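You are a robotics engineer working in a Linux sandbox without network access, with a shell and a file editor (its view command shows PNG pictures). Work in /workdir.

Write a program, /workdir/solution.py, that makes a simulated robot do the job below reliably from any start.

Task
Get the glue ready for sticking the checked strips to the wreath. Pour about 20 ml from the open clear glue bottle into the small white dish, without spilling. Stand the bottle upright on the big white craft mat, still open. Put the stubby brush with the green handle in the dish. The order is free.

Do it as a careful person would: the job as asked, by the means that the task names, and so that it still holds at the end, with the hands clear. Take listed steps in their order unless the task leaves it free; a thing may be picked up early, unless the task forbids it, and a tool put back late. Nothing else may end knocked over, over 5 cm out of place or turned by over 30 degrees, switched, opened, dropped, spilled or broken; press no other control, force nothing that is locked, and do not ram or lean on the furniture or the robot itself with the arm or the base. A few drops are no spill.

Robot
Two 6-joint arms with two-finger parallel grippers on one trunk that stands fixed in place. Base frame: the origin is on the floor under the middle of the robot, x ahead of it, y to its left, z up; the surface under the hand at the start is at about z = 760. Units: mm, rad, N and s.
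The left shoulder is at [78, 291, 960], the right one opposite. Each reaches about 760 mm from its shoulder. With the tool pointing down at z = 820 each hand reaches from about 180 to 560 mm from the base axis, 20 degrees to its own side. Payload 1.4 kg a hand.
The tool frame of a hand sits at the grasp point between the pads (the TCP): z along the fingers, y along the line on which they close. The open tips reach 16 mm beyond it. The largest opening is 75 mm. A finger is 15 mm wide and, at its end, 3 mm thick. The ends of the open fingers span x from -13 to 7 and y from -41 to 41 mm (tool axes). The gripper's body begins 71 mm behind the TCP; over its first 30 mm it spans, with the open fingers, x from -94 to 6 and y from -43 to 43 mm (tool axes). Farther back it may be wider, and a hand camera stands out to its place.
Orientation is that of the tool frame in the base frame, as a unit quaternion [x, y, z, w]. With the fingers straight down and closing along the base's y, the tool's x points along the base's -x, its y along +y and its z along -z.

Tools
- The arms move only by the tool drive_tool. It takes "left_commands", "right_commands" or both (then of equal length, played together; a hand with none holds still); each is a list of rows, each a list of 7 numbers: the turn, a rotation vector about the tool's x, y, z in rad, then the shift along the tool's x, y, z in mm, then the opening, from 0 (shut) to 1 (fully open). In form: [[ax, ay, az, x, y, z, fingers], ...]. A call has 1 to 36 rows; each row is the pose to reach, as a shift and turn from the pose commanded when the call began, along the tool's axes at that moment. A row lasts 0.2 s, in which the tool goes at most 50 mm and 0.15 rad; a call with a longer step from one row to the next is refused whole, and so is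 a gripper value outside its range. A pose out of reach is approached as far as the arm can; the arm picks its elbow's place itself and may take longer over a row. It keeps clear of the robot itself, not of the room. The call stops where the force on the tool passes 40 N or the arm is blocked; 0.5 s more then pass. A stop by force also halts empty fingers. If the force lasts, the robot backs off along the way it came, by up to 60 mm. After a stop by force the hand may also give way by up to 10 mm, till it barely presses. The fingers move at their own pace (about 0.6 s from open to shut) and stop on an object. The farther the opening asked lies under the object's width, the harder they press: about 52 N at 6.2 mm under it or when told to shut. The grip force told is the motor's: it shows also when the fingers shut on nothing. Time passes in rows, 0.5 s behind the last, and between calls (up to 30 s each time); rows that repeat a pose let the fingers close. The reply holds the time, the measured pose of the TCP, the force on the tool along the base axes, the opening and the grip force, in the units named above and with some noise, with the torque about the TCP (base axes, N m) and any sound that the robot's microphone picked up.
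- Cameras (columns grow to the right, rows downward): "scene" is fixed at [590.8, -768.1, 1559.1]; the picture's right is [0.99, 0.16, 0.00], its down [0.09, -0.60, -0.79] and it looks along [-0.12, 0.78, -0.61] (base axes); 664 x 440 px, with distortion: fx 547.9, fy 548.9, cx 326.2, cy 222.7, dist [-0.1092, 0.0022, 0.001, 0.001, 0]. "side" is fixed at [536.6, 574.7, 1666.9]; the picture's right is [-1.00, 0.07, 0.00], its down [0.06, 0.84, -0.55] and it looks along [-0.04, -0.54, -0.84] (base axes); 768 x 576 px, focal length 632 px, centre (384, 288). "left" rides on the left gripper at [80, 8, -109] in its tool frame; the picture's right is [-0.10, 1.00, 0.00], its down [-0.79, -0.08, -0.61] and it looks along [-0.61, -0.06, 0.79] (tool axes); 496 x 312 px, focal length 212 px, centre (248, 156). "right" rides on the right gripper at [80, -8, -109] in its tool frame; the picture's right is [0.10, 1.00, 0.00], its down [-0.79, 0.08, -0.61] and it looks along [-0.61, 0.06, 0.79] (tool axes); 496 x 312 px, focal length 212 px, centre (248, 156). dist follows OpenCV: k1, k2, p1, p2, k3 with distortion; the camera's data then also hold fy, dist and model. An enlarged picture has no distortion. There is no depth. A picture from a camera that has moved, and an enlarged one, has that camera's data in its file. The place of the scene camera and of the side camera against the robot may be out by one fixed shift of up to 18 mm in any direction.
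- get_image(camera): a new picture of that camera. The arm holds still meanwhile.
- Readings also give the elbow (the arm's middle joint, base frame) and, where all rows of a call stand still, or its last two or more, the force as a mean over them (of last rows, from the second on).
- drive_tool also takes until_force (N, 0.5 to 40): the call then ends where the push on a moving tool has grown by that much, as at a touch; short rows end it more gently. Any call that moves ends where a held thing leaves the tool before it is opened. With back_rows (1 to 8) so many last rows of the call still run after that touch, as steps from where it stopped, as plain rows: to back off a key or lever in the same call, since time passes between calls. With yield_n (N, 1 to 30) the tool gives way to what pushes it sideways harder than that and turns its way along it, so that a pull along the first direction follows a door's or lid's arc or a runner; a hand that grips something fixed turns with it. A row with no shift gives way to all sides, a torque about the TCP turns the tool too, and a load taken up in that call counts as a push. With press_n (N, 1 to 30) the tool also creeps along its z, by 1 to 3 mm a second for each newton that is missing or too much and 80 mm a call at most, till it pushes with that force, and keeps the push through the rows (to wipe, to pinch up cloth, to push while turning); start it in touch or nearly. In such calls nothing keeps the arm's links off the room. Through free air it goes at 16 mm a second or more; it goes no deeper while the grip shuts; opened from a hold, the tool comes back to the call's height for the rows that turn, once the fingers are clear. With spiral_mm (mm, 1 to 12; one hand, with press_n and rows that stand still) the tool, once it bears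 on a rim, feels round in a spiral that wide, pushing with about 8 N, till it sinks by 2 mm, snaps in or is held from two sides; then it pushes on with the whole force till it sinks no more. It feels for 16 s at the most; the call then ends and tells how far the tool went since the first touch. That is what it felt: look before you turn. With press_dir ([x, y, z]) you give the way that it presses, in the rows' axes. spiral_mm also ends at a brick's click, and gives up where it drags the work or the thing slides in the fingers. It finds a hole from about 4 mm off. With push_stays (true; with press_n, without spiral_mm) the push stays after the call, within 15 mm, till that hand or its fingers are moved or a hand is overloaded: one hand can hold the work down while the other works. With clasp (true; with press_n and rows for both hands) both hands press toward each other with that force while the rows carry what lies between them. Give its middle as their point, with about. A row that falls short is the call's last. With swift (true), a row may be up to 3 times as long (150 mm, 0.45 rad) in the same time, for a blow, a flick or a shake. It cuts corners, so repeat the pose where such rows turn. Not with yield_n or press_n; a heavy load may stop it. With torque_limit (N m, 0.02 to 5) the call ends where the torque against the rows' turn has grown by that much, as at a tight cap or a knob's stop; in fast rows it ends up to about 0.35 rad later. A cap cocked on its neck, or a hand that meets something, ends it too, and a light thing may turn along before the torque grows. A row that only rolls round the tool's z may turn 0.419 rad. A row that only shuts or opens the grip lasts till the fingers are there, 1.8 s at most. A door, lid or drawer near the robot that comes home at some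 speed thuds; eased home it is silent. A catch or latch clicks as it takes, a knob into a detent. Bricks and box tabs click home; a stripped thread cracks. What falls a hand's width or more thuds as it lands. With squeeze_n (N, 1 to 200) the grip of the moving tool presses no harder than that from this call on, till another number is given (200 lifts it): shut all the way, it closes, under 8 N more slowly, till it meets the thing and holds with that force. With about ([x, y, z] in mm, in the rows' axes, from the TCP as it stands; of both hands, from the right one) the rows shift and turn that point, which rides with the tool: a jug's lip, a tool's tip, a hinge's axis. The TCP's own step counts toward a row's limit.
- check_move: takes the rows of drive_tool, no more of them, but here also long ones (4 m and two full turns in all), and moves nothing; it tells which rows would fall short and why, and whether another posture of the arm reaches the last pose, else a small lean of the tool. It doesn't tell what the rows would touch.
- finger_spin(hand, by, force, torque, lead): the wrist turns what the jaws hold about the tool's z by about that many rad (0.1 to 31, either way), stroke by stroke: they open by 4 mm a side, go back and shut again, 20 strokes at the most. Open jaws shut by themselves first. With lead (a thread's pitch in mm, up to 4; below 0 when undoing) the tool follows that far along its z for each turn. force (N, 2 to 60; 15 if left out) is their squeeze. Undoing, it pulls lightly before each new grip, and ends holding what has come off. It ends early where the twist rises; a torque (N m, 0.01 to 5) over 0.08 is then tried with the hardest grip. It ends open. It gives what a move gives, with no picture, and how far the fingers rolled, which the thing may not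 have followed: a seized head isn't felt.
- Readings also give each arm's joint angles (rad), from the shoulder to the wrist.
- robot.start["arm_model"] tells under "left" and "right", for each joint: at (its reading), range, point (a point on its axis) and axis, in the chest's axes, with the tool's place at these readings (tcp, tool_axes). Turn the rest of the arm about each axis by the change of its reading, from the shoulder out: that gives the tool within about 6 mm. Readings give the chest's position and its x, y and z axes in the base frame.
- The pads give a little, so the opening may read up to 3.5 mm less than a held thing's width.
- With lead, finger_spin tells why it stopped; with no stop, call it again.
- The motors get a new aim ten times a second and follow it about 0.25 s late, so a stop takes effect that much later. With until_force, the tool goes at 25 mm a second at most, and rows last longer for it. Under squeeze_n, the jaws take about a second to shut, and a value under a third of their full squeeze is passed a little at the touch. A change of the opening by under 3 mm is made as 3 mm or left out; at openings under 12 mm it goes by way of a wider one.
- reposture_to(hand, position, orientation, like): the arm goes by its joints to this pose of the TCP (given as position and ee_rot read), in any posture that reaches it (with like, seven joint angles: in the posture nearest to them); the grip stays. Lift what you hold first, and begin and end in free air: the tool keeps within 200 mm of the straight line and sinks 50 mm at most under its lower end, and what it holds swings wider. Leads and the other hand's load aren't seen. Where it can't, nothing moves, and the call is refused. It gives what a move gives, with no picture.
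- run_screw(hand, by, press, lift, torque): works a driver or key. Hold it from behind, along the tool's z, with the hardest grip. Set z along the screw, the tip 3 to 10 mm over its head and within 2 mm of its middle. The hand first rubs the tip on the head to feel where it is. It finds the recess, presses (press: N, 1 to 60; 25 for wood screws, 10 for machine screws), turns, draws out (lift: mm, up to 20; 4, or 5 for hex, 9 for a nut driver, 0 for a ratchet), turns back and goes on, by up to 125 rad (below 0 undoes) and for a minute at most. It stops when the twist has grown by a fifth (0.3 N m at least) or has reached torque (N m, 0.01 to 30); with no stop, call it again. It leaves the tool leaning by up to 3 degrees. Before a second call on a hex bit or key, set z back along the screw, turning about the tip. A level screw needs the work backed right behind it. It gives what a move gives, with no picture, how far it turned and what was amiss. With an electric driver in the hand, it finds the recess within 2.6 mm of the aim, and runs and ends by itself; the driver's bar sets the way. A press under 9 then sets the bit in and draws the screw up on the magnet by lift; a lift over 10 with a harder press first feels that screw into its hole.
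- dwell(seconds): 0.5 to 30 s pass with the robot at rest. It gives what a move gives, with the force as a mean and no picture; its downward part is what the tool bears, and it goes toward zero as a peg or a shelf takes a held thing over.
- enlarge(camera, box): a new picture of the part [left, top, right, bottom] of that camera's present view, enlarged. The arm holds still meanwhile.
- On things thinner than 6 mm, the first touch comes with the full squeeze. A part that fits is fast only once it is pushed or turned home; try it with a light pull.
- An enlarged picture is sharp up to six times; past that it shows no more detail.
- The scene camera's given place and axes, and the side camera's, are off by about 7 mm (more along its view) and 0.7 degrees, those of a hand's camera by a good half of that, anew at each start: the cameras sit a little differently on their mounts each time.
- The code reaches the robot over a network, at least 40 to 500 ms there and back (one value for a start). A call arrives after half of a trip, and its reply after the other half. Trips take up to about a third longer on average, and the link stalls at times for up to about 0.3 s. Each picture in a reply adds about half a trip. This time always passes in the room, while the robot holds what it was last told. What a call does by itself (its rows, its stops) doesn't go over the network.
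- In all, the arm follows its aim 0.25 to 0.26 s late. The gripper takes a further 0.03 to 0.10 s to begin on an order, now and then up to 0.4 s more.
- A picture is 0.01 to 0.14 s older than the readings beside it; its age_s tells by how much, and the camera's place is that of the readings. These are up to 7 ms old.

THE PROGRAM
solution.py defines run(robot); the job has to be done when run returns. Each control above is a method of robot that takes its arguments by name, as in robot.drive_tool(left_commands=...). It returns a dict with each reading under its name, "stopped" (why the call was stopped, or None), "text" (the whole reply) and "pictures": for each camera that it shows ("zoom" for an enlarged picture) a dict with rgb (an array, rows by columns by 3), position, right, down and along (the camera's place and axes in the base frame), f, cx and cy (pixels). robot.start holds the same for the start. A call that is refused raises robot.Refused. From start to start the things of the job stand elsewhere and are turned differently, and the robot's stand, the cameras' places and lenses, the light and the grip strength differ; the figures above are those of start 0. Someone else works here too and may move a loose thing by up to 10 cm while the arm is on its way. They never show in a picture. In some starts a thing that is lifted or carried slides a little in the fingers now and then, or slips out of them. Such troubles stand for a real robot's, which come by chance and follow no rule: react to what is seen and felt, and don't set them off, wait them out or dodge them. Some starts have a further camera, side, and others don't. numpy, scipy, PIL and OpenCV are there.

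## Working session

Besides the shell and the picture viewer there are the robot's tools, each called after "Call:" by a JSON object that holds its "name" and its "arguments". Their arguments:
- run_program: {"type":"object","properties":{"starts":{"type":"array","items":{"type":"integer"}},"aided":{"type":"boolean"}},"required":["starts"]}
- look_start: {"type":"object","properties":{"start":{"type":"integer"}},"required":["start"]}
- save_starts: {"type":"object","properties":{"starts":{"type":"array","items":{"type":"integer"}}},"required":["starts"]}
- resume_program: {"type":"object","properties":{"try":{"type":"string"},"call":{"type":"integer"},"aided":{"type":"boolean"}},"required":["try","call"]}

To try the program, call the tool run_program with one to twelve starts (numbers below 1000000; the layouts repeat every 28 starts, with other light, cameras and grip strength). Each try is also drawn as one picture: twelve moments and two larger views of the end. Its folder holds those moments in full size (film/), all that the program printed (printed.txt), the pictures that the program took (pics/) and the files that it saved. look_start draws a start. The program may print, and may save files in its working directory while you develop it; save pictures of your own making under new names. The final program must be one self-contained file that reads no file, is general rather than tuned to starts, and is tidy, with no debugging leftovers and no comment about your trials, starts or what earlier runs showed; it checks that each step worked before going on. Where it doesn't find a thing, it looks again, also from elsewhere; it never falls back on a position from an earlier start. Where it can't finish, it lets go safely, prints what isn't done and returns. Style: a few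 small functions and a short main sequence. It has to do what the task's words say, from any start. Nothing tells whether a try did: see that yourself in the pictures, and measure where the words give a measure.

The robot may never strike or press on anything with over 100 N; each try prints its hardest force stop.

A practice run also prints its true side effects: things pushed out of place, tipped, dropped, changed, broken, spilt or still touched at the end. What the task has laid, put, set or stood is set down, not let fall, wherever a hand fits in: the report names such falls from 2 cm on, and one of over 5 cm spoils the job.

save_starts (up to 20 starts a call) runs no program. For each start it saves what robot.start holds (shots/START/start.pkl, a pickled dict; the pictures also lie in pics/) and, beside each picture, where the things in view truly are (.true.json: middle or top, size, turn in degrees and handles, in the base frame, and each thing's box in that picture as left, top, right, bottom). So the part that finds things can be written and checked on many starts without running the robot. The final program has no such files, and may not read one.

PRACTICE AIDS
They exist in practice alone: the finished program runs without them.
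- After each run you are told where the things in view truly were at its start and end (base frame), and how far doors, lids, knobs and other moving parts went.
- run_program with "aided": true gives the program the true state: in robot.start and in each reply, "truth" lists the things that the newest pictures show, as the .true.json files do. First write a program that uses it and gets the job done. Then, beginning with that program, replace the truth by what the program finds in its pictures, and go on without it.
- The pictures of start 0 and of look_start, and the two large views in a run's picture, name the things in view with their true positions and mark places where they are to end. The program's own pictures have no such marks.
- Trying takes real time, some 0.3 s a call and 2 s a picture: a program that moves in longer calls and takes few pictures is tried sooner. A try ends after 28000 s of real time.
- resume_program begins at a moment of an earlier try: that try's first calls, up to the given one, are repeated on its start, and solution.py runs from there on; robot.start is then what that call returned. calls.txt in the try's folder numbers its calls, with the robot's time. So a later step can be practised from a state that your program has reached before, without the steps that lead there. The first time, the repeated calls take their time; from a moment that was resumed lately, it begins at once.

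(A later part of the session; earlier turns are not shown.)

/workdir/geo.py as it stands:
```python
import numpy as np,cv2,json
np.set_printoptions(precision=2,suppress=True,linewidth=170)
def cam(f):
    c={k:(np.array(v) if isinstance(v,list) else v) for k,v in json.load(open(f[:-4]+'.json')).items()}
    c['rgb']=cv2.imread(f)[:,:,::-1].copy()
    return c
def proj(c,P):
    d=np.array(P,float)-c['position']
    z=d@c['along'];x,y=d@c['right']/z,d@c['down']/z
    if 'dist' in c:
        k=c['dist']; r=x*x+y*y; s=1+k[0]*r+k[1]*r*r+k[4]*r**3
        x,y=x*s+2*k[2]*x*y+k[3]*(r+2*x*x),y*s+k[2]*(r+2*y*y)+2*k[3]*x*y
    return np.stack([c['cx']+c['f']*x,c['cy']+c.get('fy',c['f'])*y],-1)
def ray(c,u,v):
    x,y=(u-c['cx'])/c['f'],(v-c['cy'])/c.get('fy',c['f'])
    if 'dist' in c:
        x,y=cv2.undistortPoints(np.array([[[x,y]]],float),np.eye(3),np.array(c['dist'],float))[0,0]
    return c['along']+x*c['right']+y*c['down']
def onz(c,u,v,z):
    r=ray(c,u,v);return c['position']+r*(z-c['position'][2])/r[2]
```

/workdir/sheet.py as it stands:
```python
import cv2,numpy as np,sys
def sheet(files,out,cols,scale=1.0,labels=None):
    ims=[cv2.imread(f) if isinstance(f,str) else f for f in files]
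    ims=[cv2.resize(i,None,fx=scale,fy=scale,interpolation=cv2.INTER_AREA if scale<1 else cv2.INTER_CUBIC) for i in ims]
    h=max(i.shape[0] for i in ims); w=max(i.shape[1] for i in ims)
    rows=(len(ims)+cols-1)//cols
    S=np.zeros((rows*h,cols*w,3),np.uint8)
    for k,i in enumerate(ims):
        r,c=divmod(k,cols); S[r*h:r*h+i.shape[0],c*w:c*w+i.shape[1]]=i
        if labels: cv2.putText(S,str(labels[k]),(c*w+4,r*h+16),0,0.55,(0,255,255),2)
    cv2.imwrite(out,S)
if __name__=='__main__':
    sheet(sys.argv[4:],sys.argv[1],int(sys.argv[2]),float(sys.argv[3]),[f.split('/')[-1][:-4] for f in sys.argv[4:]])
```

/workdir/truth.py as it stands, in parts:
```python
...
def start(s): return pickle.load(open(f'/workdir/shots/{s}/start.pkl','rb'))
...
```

View /workdir/v/c.png

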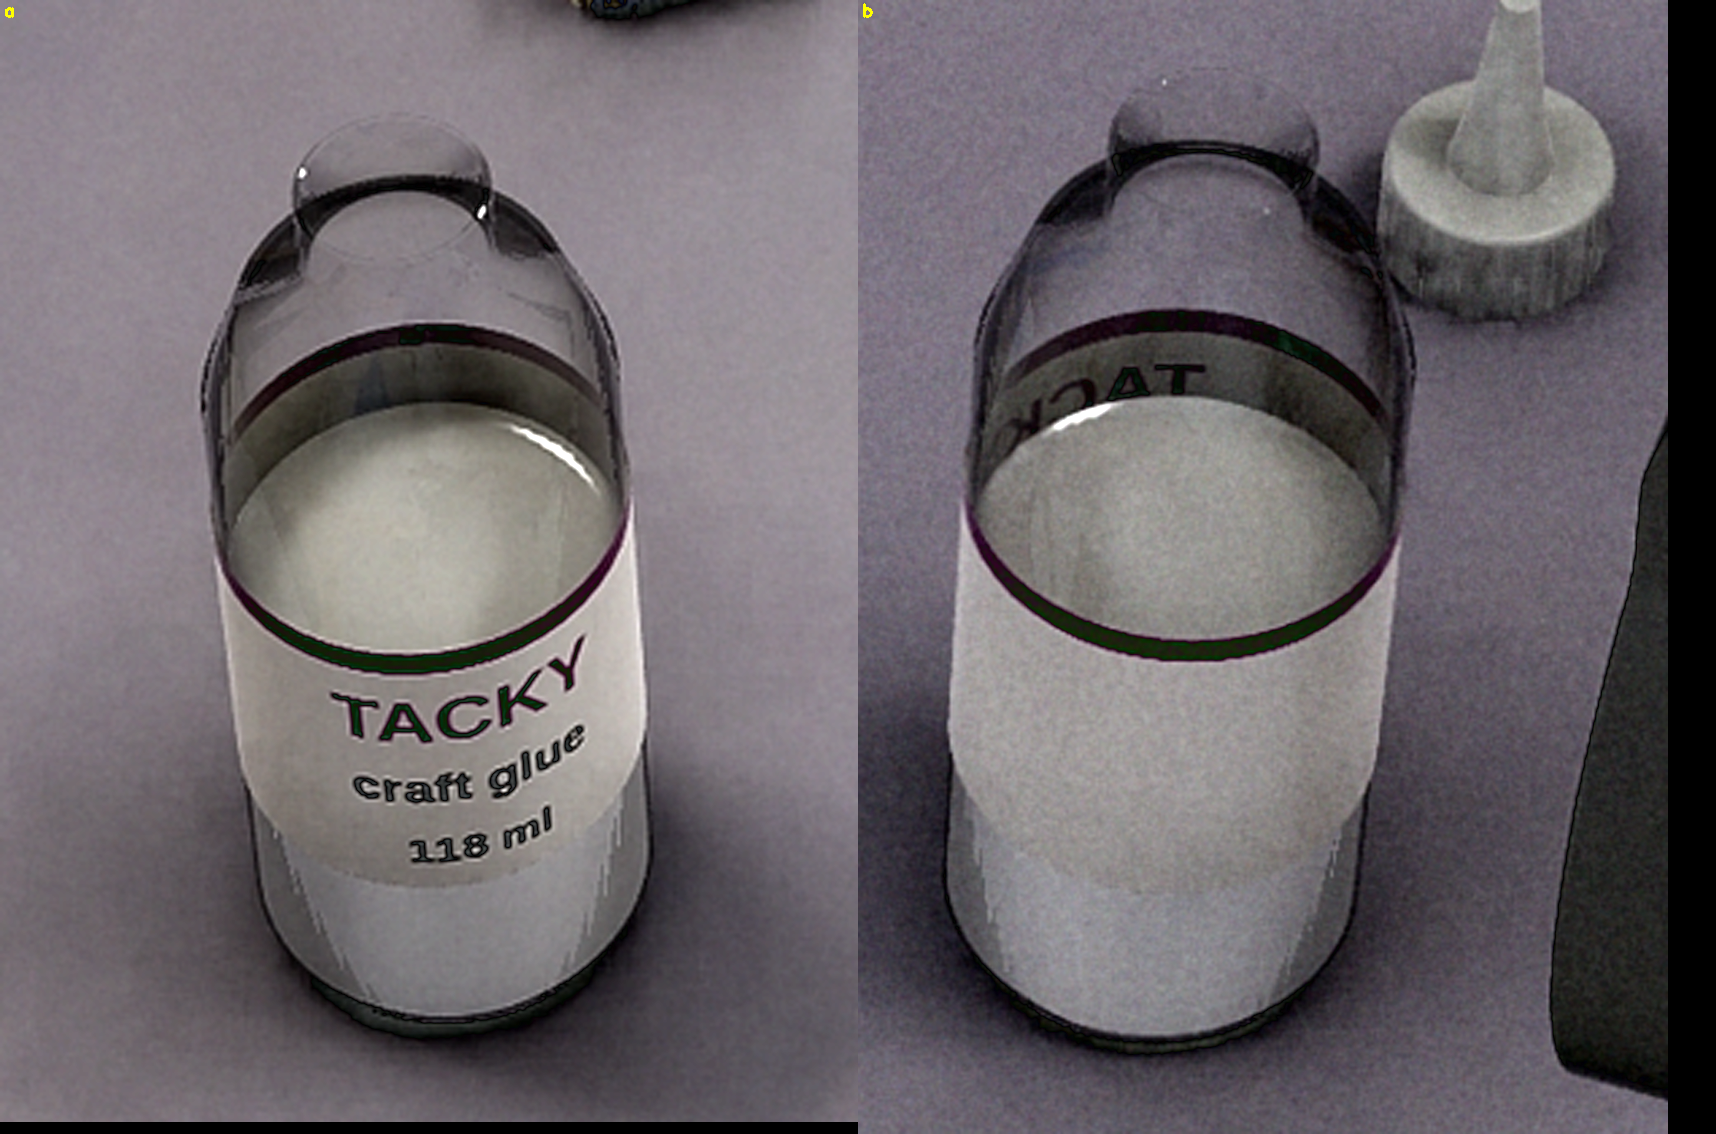

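```bash
cd /workdir; cat > pnp.py <<'E'
from geo import *
from scipy.optimize import least_squares
from scipy.spatial.transform import Rotation as Rot
def moved(c,x):
    R=Rot.from_rotvec(x[3:6]).as_matrix()
    d=dict(c); d['position']=c['position']+x[:3]
    for k in('right','down','along'): d[k]=R@c[k]
    return d
def pts(t):
    c=np.array(t['centre']);a=np.linspace(0,6.28,40);ring=lambda r,z:np.c_[c[0]+r*np.cos(a),c[1]+r*np.sin(a),np.full(40,z)]
    if t['name']=='glue dish': return np.r_[ring(37.5,789),ring(24,760)]
    if t['name']=='tacky glue bottle': return np.r_[ring(22,762),ring(22.5,855),ring(10.5,876)]
    if t['name']=='glue bottle cap': return np.r_[ring(13,760),ring(13,775),ring(3,798)]
    if t['name'] in('spring clamp','stubby brush'):
        R=Rot.from_euler('z',t['yaw'],degrees=True).as_matrix()
        return c+np.array([[i,j,k] for i in(-.5,.5) for j in(-.5,.5) for k in(-.5,.5)])*t['size']@R.T
for s in range(14):
  for n in('left','right','scene'):
    c=cam(f'shots/{s}/pics/000_{n}.png');T=json.load(open(f'shots/{s}/pics/000_{n}.true.json'))['things']
    T=[t for t in T if pts(t) is not None and 'box' in t and min(t['box'])>0 and t['box'][2]<c['rgb'].shape[1] and t['box'][3]<c['rgb'].shape[0]]
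    if len(T)<3: continue
    def res(x):
        d=moved(c,x);r=[]
        for t in T:
            p=proj(d,pts(t));r+=list(np.r_[p.min(0),p.max(0)]-t['box'])
        return np.r_[r,x[:3]/20]
    o=least_squares(res,np.zeros(6),loss='soft_l1',x_scale=[1,1,1,.002,.002,.002])
    print(s,n,len(T),o.x[:3].round(),np.degrees(o.x[3:]).round(1),np.abs(o.fun).mean().round(2))
E
python3 pnp.py
```

```text
0 left 7 [-3.  3.  1.] [ 1.3  1.2 -0.5] 1.72
0 right 3 [-6. -4.  1.] [-0.7 -2.5  1.8] 0.27
0 scene 9 [  8. -10.   6.] [-0.4  1.3  0.5] 0.57
1 left 8 [ 7.  1. -3.] [ 2.1  0.5 -1.6] 2.23
1 right 9 [-5.  0.  0.] [ 0.3 -1.6  0.6] 1.63
1 scene 9 [ 3. 15.  8.] [-0.1  0.  -0.4] 0.61
2 left 8 [ 3.  8. -4.] [ 1.9 -0.9 -5. ] 1.84
2 right 8 [ 1. -2.  9.] [1.2 2.8 0.2] 1.05
2 scene 9 [ 8. -1. -6.] [-0.3  1.7  0.3] 0.81
3 left 7 [-23.  -6.   5.] [-1.2 -1.  -0.2] 1.97
3 right 7 [-5. 12. -4.] [-2.3 -0.6 -5.2] 2.23
3 scene 8 [ 5. -4.  6.] [-0.2  0.4 -0.8] 0.92
4 left 8 [-3.  4. -0.] [ 3.1 -0.4 -2.2] 1.38
4 right 5 [-4. -1. -5.] [ 1.3 -2.3 -0.3] 0.59
4 scene 8 [-7.  1. 31.] [ 1.1 -0.7 -0.5] 1.09
5 left 7 [18.  3.  9.] [ 4.3  5.4 -0.9] 2.45
5 scene 9 [ 2. -6.  5.] [ 0.5 -0.   0.3] 0.6
6 left 8 [-6. -3. -4.] [-1.4 -2.4  1. ] 1.24
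6 right 8 [ 2. -4. 10.] [-0.8  3.3 -0.6] 1.12
6 scene 9 [-13.  -3.  12.] [ 0.4 -0.2 -0.2] 0.96
7 left 6 [ 4. -2.  0.] [2.1 1.1 1.5] 1.45
7 right 8 [-1. -0. 12.] [-0.3  1.  -0.7] 1.11
7 scene 9 [  7. -13.  43.] [ 0.4 -0.7 -0.1] 1.19
8 left 7 [2. 0. 3.] [-0.1  0.8 -3.2] 1.3
8 right 3 [-6. -3.  1.] [ 0.4 -1.7 -0.5] 0.34
8 scene 8 [16.  1.  8.] [-0.2 -0.2  0.4] 0.55
9 left 3 [-21.  -3.   5.] [ 1.1 -4.6  1.6] 0.57
9 scene 4 [ 5. -6.  8.] [ 0.1  0.4 -0.2] 0.29
10 left 7 [-9. -1. -1.] [ 2.5 -0.6 -0.6] 1.18
10 right 6 [  4. -10.   5.] [0.4 3.  3. ] 0.93
10 scene 8 [-1.  1.  1.] [-0.1  0.2 -0.2] 0.71
11 left 6 [-4.  1.  2.] [-0.1  0.6  1. ] 1.27
11 right 7 [ 1. -4. -1.] [ 1.8 -0.7  0.2] 1.05
11 scene 8 [-2. -4. 20.] [-0.5 -0.3 -0.3] 0.94
12 left 8 [ 6.  7. 12.] [ 1.7  4.6 -0.7] 1.3
12 right 3 [-7. -2.  3.] [-1.1 -1.7  0.7] 0.34
12 scene 9 [15. -8.  1.] [ 0.2  0.6 -0.4] 0.86
13 left 7 [ -4. -13.  -0.] [-3.  -2.4  1.8] 1.86
13 scene 9 [  6.  -3. -14.] [ 0.2 -0.6  0.6] 0.88
```

```bash
cd /workdir; cat > arm.py <<'E'
import numpy as np
from scipy.spatial.transform import Rotation as Rot
TABLE=760.
UP=np.array([0,0,1.])
BASE={'left':np.array([60.,300,960]),'right':np.array([60.,-300,960])}
LOW=np.array([-2.5,-1.536,0.035,-1.536,-1.536,-2.059]);HIGH=np.array([2.5,2.059,3.054,1.536,1.536,2.059])
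def rot(v): return Rot.from_rotvec(v).as_matrix()
def flat(a): return np.stack([np.cos(a),np.sin(a),0*np.asarray(a)],-1)
def tool_axes(heading,pitch,roll=0.):
    a=np.stack(np.broadcast_arrays(heading,pitch+np.pi/2,roll),-1)
    return Rot.from_euler('ZYZ',a.reshape(-1,3)).as_matrix().reshape(a.shape[:-1]+(3,3))
def ik(hand,P,R):
    W=P-166.3*R[...,2]-44*R[...,0]-BASE[hand]
    yaw=np.arctan2(W[...,1],W[...,0]);out=flat(yaw);side=flat(yaw+np.pi/2)
    z=R[...,2]
    turn=np.arcsin(np.clip((z*side).sum(-1),-1,1));phi=np.arctan2(-z[...,2],(z*out).sum(-1))
    phi=np.where(phi<-2,phi+2*np.pi,phi)
    r=np.hypot(W[...,0],W[...,1])-20-74*np.cos(phi);h=W[...,2]+74*np.sin(phi)
    c=(r*r+h*h-264**2-252.2**2)/(2*264*252.2)
    bend=np.arccos(np.clip(c,-1,1))
    q2=np.arctan2(r,h)-np.arctan2(252.2*np.sin(bend),264+252.2*np.cos(bend));q3=bend+0.2402
    x0=-np.sin(phi)[...,None]*out-np.cos(phi)[...,None]*UP
    roll=np.arctan2(-(R[...,1]*x0).sum(-1),(R[...,0]*x0).sum(-1))
    q=np.stack([yaw,q2,q3,phi-q2-q3+np.pi/2,turn,roll],-1)
    margin=np.minimum(np.minimum(q-LOW,HIGH-q).min(-1),np.where(np.abs(c)<1,bend-.2,-np.abs(c)))
    return q,margin
def fk(hand,q):
    yaw,q2,q3,q4,turn,roll=np.moveaxis(q,-1,0)
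    out=flat(yaw)
    link=lambda a:np.sin(a)[...,None]*out+np.cos(a)[...,None]*UP
    S=BASE[hand]+20*out;E=S+264*link(q2);J=E+252.2*link(q2+q3-.2402);W=J+74*link(q2+q3+q4)
    a=np.stack([yaw,q2+q3+q4,-turn],-1)
    R=(Rot.from_euler('ZYX',a.reshape(-1,3))*Rot.from_rotvec(np.reshape(roll,(-1,1))*UP)).as_matrix().reshape(a.shape[:-1]+(3,3))
    return W+166.3*R[...,2]+44*R[...,0],R,np.stack([S,E,J,W],-2)
def joints(hand,r):
    q=r[hand+'_joint angles'];s=1 if hand=='right' else -1
    return np.array([s*q[0],q[1],q[3],q[4],s*(np.pi/2-q[5]),s*q[6]])
if __name__=='__main__':
    from truth import *
    np.set_printoptions(precision=3,suppress=True)
    for s in(0,9):
      d=start(s)
      for h in BASE:
        P=np.array(d[h+'_position']);R=Rot.from_quat(d[h+'_ee_rot']).as_matrix()
        q=joints(h,d);print(q,ik(h,P,R),fk(h,q)[0]-P,np.abs(fk(h,q)[1]-R).max(),fk(h,q)[2][1]-d[h+'_elbow'])
    q=np.array([.3,.5,1.5,.4,.6,-1.]);print(ik('left',*fk('left',q)[:2]));print(tool_axes(0,np.pi/2))
E
python3 arm.py
cat > solution.py <<'E'
import numpy as np
from scipy.spatial.transform import Rotation as Rot
def proj(c,P):
    d=np.array(P,float)-c['position']
    x,y=d@c['right']/(d@c['along']),d@c['down']/(d@c['along'])
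    if 'dist' in c:
        k=c['dist']; r=x*x+y*y; s=1+k[0]*r+k[1]*r*r
        x,y=x*s,y*s
    return c['cx']+c['f']*x,c['cy']+c.get('fy',c['f'])*y
def run(robot):
    r=robot.start
    def shot(r):
      for cam in ('side','scene'):
        u,v=proj(robot.start['pictures'][cam],np.array(r['right_position'])+[20,0,100])
        robot.enlarge(camera=cam,box=[int(u-100),int(v-100),int(u+100),int(v+100)])
    r=robot.drive_tool(right_commands=[[0,0,0,-15*i,5*i,10*i,1] for i in range(1,11)])
    print(r['text']);shot(r)
    r=robot.drive_tool(right_commands=[[0,0,-0.15*i,0,0,0,1] for i in range(1,11)])
    print(r['text']);shot(r)
    robot.enlarge(camera='left',box=[0,0,250,200])
    robot.get_image(camera='right')
    r=robot.drive_tool(right_commands=[[0,0,0,0,0,0,0]])
    print(r['text']);shot(r)
    robot.get_image(camera='right')
E
```

```text
[-0.45   0.115  1.625  1.398 -0.007 -0.449] (array([-0.451,  0.116,  1.624,  1.399, -0.005, -0.449]), np.float64(0.13670040390388127)) [-0.007 -0.046 -0.061] 0.0016823866928143043 [0.386 0.224 0.156]
[-0.538  0.082  1.674  1.379 -0.009 -0.534] (array([-0.538,  0.082,  1.674,  1.38 , -0.009, -0.534]), np.float64(0.15621588588725932)) [ 0.166 -0.215  0.145] 0.001281733922205248 [-0.356 -0.329  0.113]
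[0.283 0.164 1.574 1.414 0.003 0.291] (array([0.282, 0.164, 1.574, 1.413, 0.003, 0.29 ]), np.float64(0.12251096613815138)) [-0.131  0.223 -0.056] 0.0008891405487607088 [ 0.392 -0.58   0.458]
[ 0.003  0.466  1.628  1.042  0.007 -0.005] (array([ 0.004,  0.465,  1.63 ,  1.04 ,  0.006, -0.004]), np.float64(0.4957769545875472)) [ 0.128 -0.075  0.286] 0.0007923234081722835 [-0.381 -0.584 -0.15 ]
(array([ 0.3,  0.5,  1.5,  0.4,  0.6, -1. ]), np.float64(0.9359999999999998))
[[-1.  0.  0.]
 [ 0.  1.  0.]
 [-0.  0. -1.]]
```

Call:
{"name": "run_program", "arguments": {"starts": [2], "aided": true}}

```text
start 2: the program ran to its end; ended at 8 s after 12 calls; force stops 0; side effects: none; picture: runs/004_start2/film.png
truly, at the start (base frame, mm): tacky glue bottle middle [369.0, -86.0, 818.0], turned -125.0 degrees; glue dish middle [350.0, 129.0, 775.0], turned -106.0 degrees; craft mat middle [733.0, 52.0, 761.0], turned -90.0 degrees; stubby brush middle [333.0, -159.0, 767.0], turned 160.0 degrees; glue bottle cap middle [300.0, -280.0, 779.0], turned -90.0 degrees; spring clamp middle [443.0, 205.0, 765.0], turned -75.0 degrees; fifth clamp jaw middle [455.0, 212.0, 765.0], turned to -0.0 degrees (shut 0.0, open 34.0); spring clamp middle [463.0, 270.0, 765.0], turned -24.0 degrees; fourth clamp jaw middle [465.0, 283.0, 765.0], turned to -0.0 degrees (shut 0.0, open 34.0); spring clamp middle [456.0, 323.0, 765.0], turned 22.0 degrees; third clamp jaw middle [448.0, 334.0, 765.0], turned to -0.0 degrees (shut 0.0, open 34.0); spring clamp middle [462.0, 379.0, 765.0], turned -12.0 degrees; second clamp jaw middle [462.0, 393.0, 765.0], turned to -0.0 degrees (shut 0.0, open 34.0); glue stick middle [523.0, -348.0, 774.0], slid to 0.0 (shut 0.0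, open 60.0); spring clamp middle [460.0, 428.0, 765.0], turned 10.0 degrees; first clamp jaw middle [454.0, 441.0, 765.0], turned to -0.0 degrees (shut 0.0, open 34.0)
truly, at the end (base frame, mm): tacky glue bottle middle [369.0, -86.0, 818.0], turned -125.0 degrees; glue dish middle [350.0, 129.0, 775.0], turned -106.0 degrees; craft mat middle [733.0, 52.0, 761.0], turned -90.0 degrees; stubby brush middle [333.0, -159.0, 767.0], turned 160.0 degrees; glue bottle cap middle [300.0, -280.0, 779.0], turned -90.0 degrees; glue stick middle [523.0, -348.0, 774.0], slid to 0.0 (shut 0.0, open 60.0); spring clamp middle [443.0, 205.0, 765.0], turned -75.0 degrees; fifth clamp jaw middle [455.0, 212.0, 765.0], turned to -0.0 degrees (shut 0.0, open 34.0); clear ruler middle [673.0, -247.0, 763.0], turned -85.0 degrees; spring clamp middle [463.0, 270.0, 765.0], turned -24.0 degrees; fourth clamp jaw middle [465.0, 283.0, 765.0], turned to -0.0 degrees (shut 0.0, open 34.0); glue gun middle [636.0, -382.0, 774.0], turned 6.0 degrees; spring clamp middle [456.0, 323.0, 765.0], turned 22.0 degrees; third clamp jaw middle [448.0, 334.0, 765.0], turned to -0.0 degrees (shut 0.0, open 34.0); glue gun trigger middle [616.0, -377.0, 774.0], turned to -0.0 degrees (shut 0.0, open 17.0); thread tangle middle [753.0, -4.0, 764.0]
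truly, parts that move: fifth clamp jaw turns from 0 (shut) to 34 (open) degrees: -0 at the start, -0 to -0 on the way, -0 at the end; fourth clamp jaw turns from 0 (shut) to 34 (open) degrees: -0 at the start, -0 to -0 on the way, -0 at the end; third clamp jaw turns from 0 (shut) to 34 (open) degrees: -0 at the start, -0 to -0 on the way, -0 at the end; second clamp jaw turns from 0 (shut) to 34 (open) degrees: -0 at the start, -0 to -0 on the way, -0 at the end; glue stick slides from 0 (shut) to 60 (open) mm: 0 at the start, 0 to 0 on the way, 0 at the end; first clamp jaw turns from 0 (shut) to 34 (open) degrees: -0 at the start, -0 to -0 on the way, -0 at the end; glue gun trigger turns from 0 (shut) to 17 (open) degrees: -0 at the start, -0 to -0 on the way, -0 at the end
time: 2.6
left_position: [289.3, 164.8, 999.6]
left_ee_rot: [0.001, 1.0, -0.003, 0.0]
left_ft_force: [-0.3, 0.1, -0.1]
left_ft_torque: [-0.03, -0.01, 0.01]
left_gripper_width: 74.9
left_grip_force: 0.0
left_joint angles: [0.456, 0.124, 0.0, 1.616, 1.398, 1.564, 0.454]
left_elbow: [106.9, 277.0, 1221.9]
right_position: [447.8, -96.4, 902.8]
right_ee_rot: [0.0, 1.0, 0.007, 0.006]
right_ft_force: [-10.6, -3.7, -2.6]
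right_ft_torque: [0.03, 0.0, -0.07]
right_gripper_width: 74.9
right_grip_force: 0.0
right_joint angles: [0.438, 0.869, 0.0, 0.888, 1.367, 1.564, 0.438]
right_elbow: [260.9, -205.9, 1129.9]
right joints allow a turn about the tool's z of: [1.571, -2.618]
chest position: [0.1, -0.1, 960.2]
chest axes: [[1.0, 0.0, 0.0], [0.0, 1.0, 0.0], [0.0, 0.0, 1.0]]
time: 5.6
left_position: [289.3, 164.8, 999.6]
left_ee_rot: [0.001, 1.0, -0.003, 0.0]
left_ft_force: [0.6, -0.2, 0.2]
left_ft_torque: [-0.03, -0.01, 0.01]
left_gripper_width: 74.9
left_grip_force: 0.0
left_joint angles: [0.456, 0.124, 0.0, 1.616, 1.398, 1.564, 0.454]
left_elbow: [106.9, 277.0, 1221.9]
right_position: [448.0, -100.4, 894.9]
right_ee_rot: [-0.679, 0.734, 0.004, -0.005]
right_ft_force: [11.3, 6.3, 0.8]
right_ft_torque: [-0.03, 0.06, -0.02]
right_gripper_width: 74.9
right_grip_force: 0.1
right_joint angles: [0.553, 0.81, 0.0, 1.028, 1.314, 1.564, -0.939]
right_elbow: [240.1, -189.0, 1142.0]
right joints allow a turn about the tool's z of: [3.142, -1.047]
chest position: [0.1, -0.1, 960.2]
chest axes: [[1.0, 0.0, 0.0], [0.0, 1.0, 0.0], [0.0, 0.0, 1.0]]
time: 7.6
left_position: [289.3, 164.7, 999.6]
left_ee_rot: [0.001, 1.0, -0.003, 0.0]
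left_ft_force: [-0.1, -0.7, 0.4]
left_mean force: [-0.05, 0.28, -0.03]
left_ft_torque: [0.0, 0.0, 0.0]
left_gripper_width: 74.9
left_grip_force: 0.0
left_joint angles: [0.456, 0.124, 0.0, 1.616, 1.398, 1.564, 0.454]
left_elbow: [106.9, 277.0, 1221.9]
right_position: [447.0, -100.0, 895.1]
right_ee_rot: [-0.681, 0.733, 0.004, -0.004]
right_ft_force: [-0.3, -1.4, -0.9]
right_mean force: [5.18, 2.46, 0.34]
right_ft_torque: [-0.06, 0.0, 0.02]
right_gripper_width: 0.0
right_grip_force: 43.7
right_joint angles: [0.557, 0.806, 0.0, 1.035, 1.311, 1.564, -0.941]
right_elbow: [239.1, -189.0, 1143.0]
right joints allow a turn about the tool's z of: [3.142, -1.047]
chest position: [0.1, -0.1, 960.2]
chest axes: [[1.0, 0.0, 0.0], [0.0, 1.0, 0.0], [0.0, 0.0, 1.0]]
```

```bash
cd /workdir; cat > grip_view.py <<'E'
from geo import *
from sheet import sheet
from scipy.spatial.transform import Rotation as Rot
import glob
fs=sorted(glob.glob('runs/004_start2/pics/*zoom.png'));print(fs)
ims=[]
poses={0:([447.8,-96.4,902.8],[0,1,.007,.006]),1:([448,-100.4,894.9],[-.679,.734,.004,-.005]),2:([447,-100,895.1],[-.681,.733,.004,-.004])}
for f,k in zip([fs[i] for i in(0,1,2,3,5,6)],(0,0,1,1,2,2)):
    c=cam(f);im=(255*(c['rgb'][:,:,::-1]/255.)**.5).astype('uint8').copy()
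    P,q=poses[k];R=Rot.from_quat(q).as_matrix()
    for z in(-71,-101):
        b=np.array([[-94,-43,z],[6,-43,z],[6,43,z],[-94,43,z]])
        cv2.polylines(im,[proj(c,P+b@R.T).astype(np.int32)],True,(0,255,0),1)
    for p in([0,0,0],[80,-8,-109],[-44,0,-166.3],[0,37.5,16],[0,-37.5,16]): cv2.circle(im,tuple(proj(c,P+R@p).astype(int).tolist()),3,(0,0,255),-1)
    ims.append(im)
sheet([ims[i] for i in(0,2,4,1,3,5)],'v/a.png',3,.87)
sheet([(255*(cv2.imread(f)/255.)**.6).astype('uint8') for f in ['runs/004_start2/pics/008_right.png','runs/004_start2/pics/012_right.png',fs[4]]],'v/b.png',2,2)
E
python3 grip_view.py
```

```text
['runs/004_start2/pics/002_zoom.png', 'runs/004_start2/pics/003_zoom.png', 'runs/004_start2/pics/006_zoom.png', 'runs/004_start2/pics/007_zoom.png', 'runs/004_start2/pics/008_zoom.png', 'runs/004_start2/pics/011_zoom.png', 'runs/004_start2/pics/012_zoom.png'][ WARN:0@0.584] global loadsave.cpp:275 findDecoder imread_('runs/004_start2/pics/008_right.png'): can't open/read file: check file path/integrity
Traceback (most recent call last):
  File "/workdir/grip_view.py", line 17, in <module>
    sheet([(255*(cv2.imread(f)/255.)**.6).astype('uint8') for f in ['runs/004_start2/pics/008_right.png','runs/004_start2/pics/012_right.png',fs[4]]],'v/b.png',2,2)
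                 ~~~~~~~~~~~~~^~~~~
TypeError: unsupported operand type(s) for /: 'NoneType' and 'float'
```

View /workdir/v/a.png

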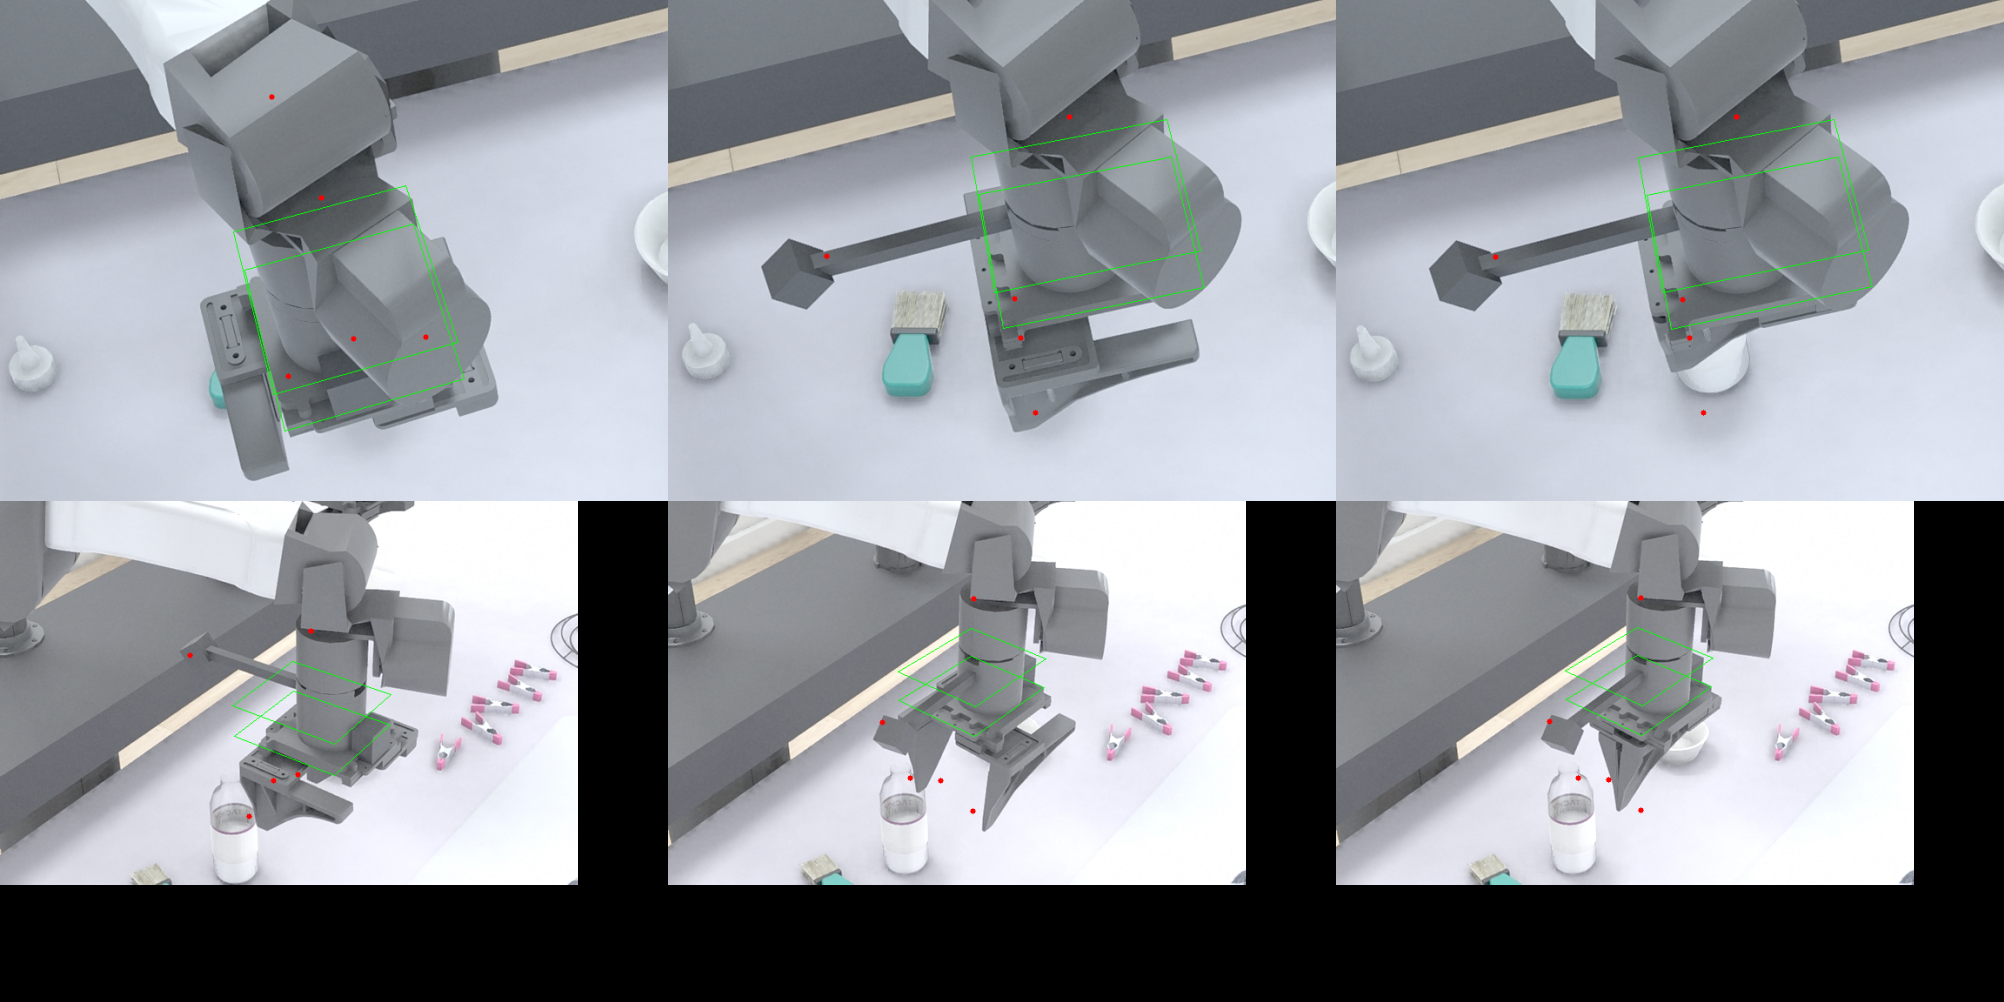

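View /workdir/v/b.png

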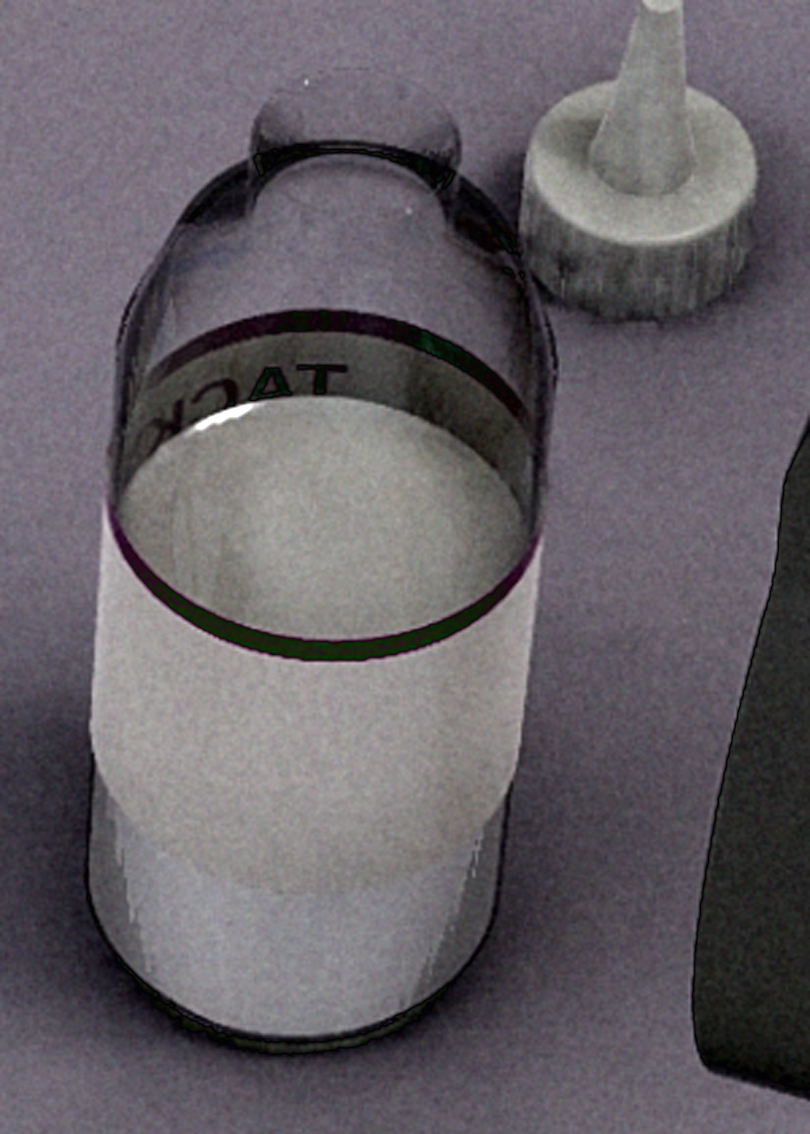

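```bash
cd /workdir; cat > lib1.py <<'E'
def proj(c,P):
    d=np.array(P,float)-c['position']
    x,y=d@c['right']/(d@c['along']),d@c['down']/(d@c['along'])
    if 'dist' in c:
        k=c['dist']; r=x*x+y*y; s=1+k[0]*r+k[1]*r*r
        x,y=x*s,y*s
    return c['cx']+c['f']*x,c['cy']+c.get('fy',c['f'])*y
class Arm:
    def __init__(s,robot,hand):
        s.robot,s.hand=robot,hand;s.read(robot.start);s.P,s.R=s.mP,s.mR;s.grip=1.
    def read(s,r):
        s.r=r;s.mP=np.array(r[s.hand+'_position']);s.mR=Rot.from_quat(r[s.hand+'_ee_rot']).as_matrix()
    def follow(s,Ps,Rs,**kw):
        for i in range(0,len(Ps),36):
            rows=[[*Rot.from_matrix(s.R.T@R).as_rotvec(),*(s.R.T@(P-s.P)),s.grip] for P,R in zip(Ps[i:i+36],Rs[i:i+36])]
            r=s.robot.drive_tool(**{s.hand+'_commands':np.array(rows).tolist()},**kw);s.read(r)
            if r['stopped']:
                print('STOP',r['stopped']);s.P,s.R=s.mP,s.mR;return r
            s.P,s.R=Ps[i:i+36][-1],Rs[i:i+36][-1]
        return r
    def line(s,P,R=None,step=20,turn=.08,**kw):
        R=s.R if R is None else R
        w=Rot.from_matrix(R@s.R.T).as_rotvec();n=int(max(np.linalg.norm(P-s.P)/step,np.linalg.norm(w)/turn))+1
        t=np.arange(1,n+1)[:,None]/n
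        return s.follow(s.P+t*(P-s.P),rot(t*w)@s.R,**kw)
    def jmove(s,P,R,step=.06):
        a=ik(s.hand,s.P,s.R)[0];b,m=ik(s.hand,P,R);assert m>0,(b,m)
        n=int(np.abs(b-a).sum()/step/1.5)+1;t=np.arange(1,n+1)[:,None]/n
        return s.follow(*fk(s.hand,a+t*(b-a))[:2])
E
cat > exp1.py <<'E'
import pickle,json
def run(robot):
    np.set_printoptions(precision=2,suppress=True)
    T={t['name']:t for t in robot.start['truth']}
    B=np.array(T['tacky glue bottle']['centre']);D=np.array(T['glue dish']['centre'])
    A=Arm(robot,'right')
    def zoom(cam,P,h=40):
        c=robot.start['pictures'][cam];u,v=proj(c,P);H,W=c['rgb'].shape[:2]
        r=robot.enlarge(camera=cam,box=[int(u-h*W/H),int(v-h),int(u+h*W/H),int(v+h)])
        return r
    def tr(r): return [{k:v for k,v in t.items() if k not in('name',)} for t in r['truth'] if 'bottle'==t['name'][-6:] or 'glue' ==t['name'][-4:]]
    head=np.arctan2(*(B-BASE['right'])[1::-1])+0.0;p=np.radians(42);R=tool_axes(head,p);h=55
    G=np.r_[B[:2],TABLE+h]
    A.line(A.P+[0,0,20]);A.jmove(G-60*R[:,2]+[0,0,110],R);A.line(G-70*R[:,2]);print(A.mP,A.P)
    robot.get_image(camera='right')
    A.line(G,step=8);print(A.mP,A.P);robot.get_image(camera='right');zoom('scene',B,60);zoom('side',B,70)
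    A.grip=0;r=A.line(G,squeeze_n=20);print(r['text']);print(tr(robot.get_image(camera='right')))
    A.line(G+[0,0,60],step=10);print(A.mP,A.P,tr(robot.get_image(camera='right')));zoom('scene',B+[0,0,60],60);zoom('side',B+[0,0,60],70)
    psi=np.radians(110);d=flat(psi);ax=np.cross(UP,d)
    head2=psi-np.radians(70);R0=tool_axes(head2,p)
    def pose(t):
        Q=rot(ax*np.radians(t));lipz=np.interp(t,[0,40,65,80,100],[935,870,835,820,812])
        L=np.r_[D[:2],lipz]-d*np.interp(t,[0,40,60],[45,20,8])
        return L-Q@(UP*(116-h)+d*10),Q@R0
    for t in(0,30,60,90):print(t,ik('right',*pose(t)))
    A.line(*pose(0),step=15)
    Ps,Rs=zip(*[pose(t) for t in np.arange(0,55.1,2.5)]);A.follow(Ps,Rs)
    zoom('scene',D+[0,0,40],90);zoom('side',D+[0,0,40],110);robot.get_image(camera='right');robot.get_image(camera='left')
    b=R0.T@UP
    for t in [58,61,64,66,68,70,72,74,76,78,80,82,84,86]:
        r=A.line(*pose(t),turn=.02)
        z=zoom('side',D+[0,0,20],50);z2=zoom('scene',D+[0,0,20],45)
        print(t,r['time'],np.degrees(np.arccos((A.mR@b)[2])).round(2),A.mP-A.P,r['right_ft_force'],tr(z2))
    Ps,Rs=zip(*[pose(t) for t in np.arange(86,-1,-4)]);A.follow(Ps,Rs)
    zoom('side',D+[0,0,20],50);z=zoom('scene',D+[0,0,20],45);print([t['name'] for t in z['truth']],z['truth'])
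    A.line(G+[0,0,60],R,step=15);A.line(G,step=5);print(A.r['text']);A.grip=1;A.line(G);A.line(G-70*R[:,2],step=10)
    zoom('scene',B,40);zoom('side',B,50);zoom('side',D,50);zoom('scene',D,40)
E
(sed '/^if __name__/,$d' arm.py; cat lib1.py exp1.py) > solution.py
```

```text
(no output)
```

Call:
{"name": "run_program", "arguments": {"starts": [0], "aided": true}}

```text
start 0: the program ran to its end; ended at 54 s after 74 calls; force stops 0; side effects: tacky glue tipped; tacky glue is still touched; picture: runs/005_start0/film.png
truly, at the start (base frame, mm): tacky glue bottle middle [399.0, -186.0, 818.0], turned 26.0 degrees; glue dish middle [399.0, 126.0, 775.0], turned 29.0 degrees; craft mat middle [783.0, 52.0, 761.0], turned -90.0 degrees; stubby brush middle [381.0, -19.0, 767.0], turned -60.0 degrees; glue bottle cap middle [350.0, -280.0, 779.0], turned -90.0 degrees; spring clamp middle [493.0, 205.0, 765.0], turned -75.0 degrees; fifth clamp jaw middle [505.0, 212.0, 765.0], turned to -0.0 degrees (shut 0.0, open 34.0); spring clamp middle [513.0, 270.0, 765.0], turned -24.0 degrees; fourth clamp jaw middle [515.0, 283.0, 765.0], turned to -0.0 degrees (shut 0.0, open 34.0); spring clamp middle [506.0, 323.0, 765.0], turned 22.0 degrees; third clamp jaw middle [498.0, 334.0, 765.0], turned to -0.0 degrees (shut 0.0, open 34.0); spring clamp middle [512.0, 379.0, 765.0], turned -12.0 degrees; second clamp jaw middle [511.0, 393.0, 765.0], turned to -0.0 degrees (shut 0.0, open 34.0); glue stick middle [573.0, -348.0, 774.0], slid to 0.0 (shut 0.0, open 60.0); spring clamp middle [510.0, 428.0, 765.0], turned 10.0 degrees; first clamp jaw middle [504.0, 441.0, 765.0], turned to -0.0 degrees (shut 0.0, open 34.0)
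truly, at the end (base frame, mm): tacky glue bottle middle [393.0, 96.0, 822.0], turned 38.0 degrees; glue dish middle [399.0, 127.0, 775.0], turned 30.0 degrees; craft mat middle [783.0, 52.0, 761.0], turned -90.0 degrees; stubby brush middle [381.0, -19.0, 767.0], turned -60.0 degrees; spring clamp middle [493.0, 205.0, 765.0], turned -75.0 degrees; fifth clamp jaw middle [505.0, 212.0, 765.0], turned to -0.0 degrees (shut 0.0, open 34.0); spring clamp middle [513.0, 270.0, 765.0], turned -24.0 degrees; fourth clamp jaw middle [515.0, 283.0, 765.0], turned to -0.0 degrees (shut 0.0, open 34.0); spring clamp middle [506.0, 323.0, 765.0], turned 22.0 degrees; third clamp jaw middle [498.0, 334.0, 765.0], turned to -0.0 degrees (shut 0.0, open 34.0); spring clamp middle [512.0, 379.0, 765.0], turned -12.0 degrees; second clamp jaw middle [511.0, 393.0, 765.0], turned to -0.0 degrees (shut 0.0, open 34.0); near fabric edge middle [755.0, 142.0, 771.0], its own corners [[739.0, 153.0, 764.0], [691.0, -39.0, 763.0], [731.0, -45.0, 765.0], [770.0, 143.0, 772.0]], 67% lying open; spring clamp middle [510.0, 428.0, 765.0], turned 10.0 degrees; glue bottle cap middle [350.0, -280.0, 779.0], turned -90.0 degrees; first clamp jaw middle [504.0, 441.0, 765.0], turned to -0.0 degrees (shut 0.0, open 34.0)
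truly, parts that move: fifth clamp jaw turns from 0 (shut) to 34 (open) degrees: -0 at the start, -0 to -0 on the way, -0 at the end; fourth clamp jaw turns from 0 (shut) to 34 (open) degrees: -0 at the start, -0 to -0 on the way, -0 at the end; third clamp jaw turns from 0 (shut) to 34 (open) degrees: -0 at the start, -0 to -0 on the way, -0 at the end; second clamp jaw turns from 0 (shut) to 34 (open) degrees: -0 at the start, -0 to -0 on the way, -0 at the end; glue stick slides from 0 (shut) to 60 (open) mm: 0 at the start, 0 to 0 on the way, 0 at the end; first clamp jaw turns from 0 (shut) to 34 (open) degrees: -0 at the start, -0 to -0 on the way, -0 at the end; glue gun trigger turns from 0 (shut) to 17 (open) degrees: -0 at the start, -0 to -0 on the way, -0 at the end; glue gun switch slides from 0 (shut) to 6 (open) mm: -0 at the start, -0 to -0 on the way, -0 at the end
', 'centre': [515.0, 283.0, 765.0], 'moves': 'turns', 'axis': [0.0, 0.0, 1.0], 'pivot': [517.0, 275.0, 765.0], 'now': -0.0, 'shut_open': [0.0, 34.0]}, {'name': 'spring clamp', 'centre': [506.0, 323.0, 765.0], 'size': [59.0, 13.0, 11.0], 'yaw': 22.0, 'tilt': 0, 'foot_top_z': [760.0, 771.0]}, {'name': 'third clamp jaw', 'centre': [498.0, 334.0, 765.0], 'moves': 'turns', 'axis': [0.0, 0.0, 1.0], 'pivot': [505.0, 330.0, 765.0], 'now': -0.0, 'shut_open': [0.0, 34.0]}, {'name': 'glue bottle cap', 'centre': [350.0, -280.0, 779.0], 'size': [26.0, 26.0, 38.0], 'yaw': -90.0, 'tilt': 0, 'foot_top_z': [760.0, 798.0]}, {'name': 'near fabric edge', 'centre': [755.0, 142.0, 771.0], 'corners': [[814.0, 260.0, 769.0], [774.0, 268.0, 763.0], [691.0, -39.0, 763.0], [731.0, -45.0, 765.0]], 'top_z': 793.0, 'own_corners': [[739.0, 153.0, 764.0], [691.0, -39.0, 763.0], [731.0, -45.0, 765.0], [770.0, 143.0, 772.0]],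 'lies_open': 0.67}, {'name': 'spring clamp', 'centre': [512.0, 379.0, 765.0], 'size': [59.0, 13.0, 11.0], 'yaw': -12.0, 'tilt': 0, 'foot_top_z': [760.0, 771.0]}, {'name': 'second clamp jaw', 'centre': [511.0, 393.0, 765.0], 'moves': 'turns', 'axis': [0.0, 0.0, 1.0], 'pivot': [515.0, 385.0, 765.0], 'now': -0.0, 'shut_open': [0.0, 34.0]}, {'name': 'thread tangle', 'centre': [803.0, -4.0, 764.0], 'corners': [[812.0, -5.0, 763.0], [804.0, 4.0, 763.0], [795.0, -1.0, 763.0], [804.0, -17.0, 763.0]], 'top_z': 767.0}, {'name': 'check fabric', 'centre': [801.0, 120.0, 774.0], 'corners': [[886.0, 217.0, 766.0], [815.0, 260.0, 769.0], [732.0, -45.0, 767.0], [761.0, -76.0, 771.0]], 'top_z': 797.0, 'own_corners': [[770.0, 143.0, 772.0], [732.0, -45.0, 767.0], [761.0, -76.0, 771.0], [819.0, 115.0, 779.0]], 'lies_open': 0.48}]
time: 51.8
left_position: [288.0, 167.5, 999.9]
left_ee_rot: [0.001, 1.0, -0.003, 0.0]
left_ft_force: [-0.1, 0.4, 0.4]
left_ft_torque: [0.0, -0.04, -0.01]
left_gripper_width: 74.9
left_grip_force: 0.1
left_joint angles: [0.45, 0.115, 0.0, 1.625, 1.398, 1.564, 0.449]
left_elbow: [104.9, 277.9, 1222.1]
right_position: [409.6, 81.8, 851.2]
right_ee_rot: [0.004, 0.71, 0.643, 0.285]
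right_ft_force: [-2.1, -2.1, 0.7]
right_ft_torque: [-0.03, 0.04, 0.01]
right_gripper_width: 44.5
right_grip_force: 16.9
right_joint angles: [0.592, 0.955, 0.0, 2.131, -1.503, 1.016, 1.152]
right_elbow: [254.9, -168.8, 1113.1]
right joints allow a turn about the tool's z of: [0.175, -1.222]
chest position: [0.0, -0.0, 959.9]
chest axes: [[1.0, 0.0, 0.0], [0.0, 1.0, 0.0], [0.0, 0.0, 1.0]]
```

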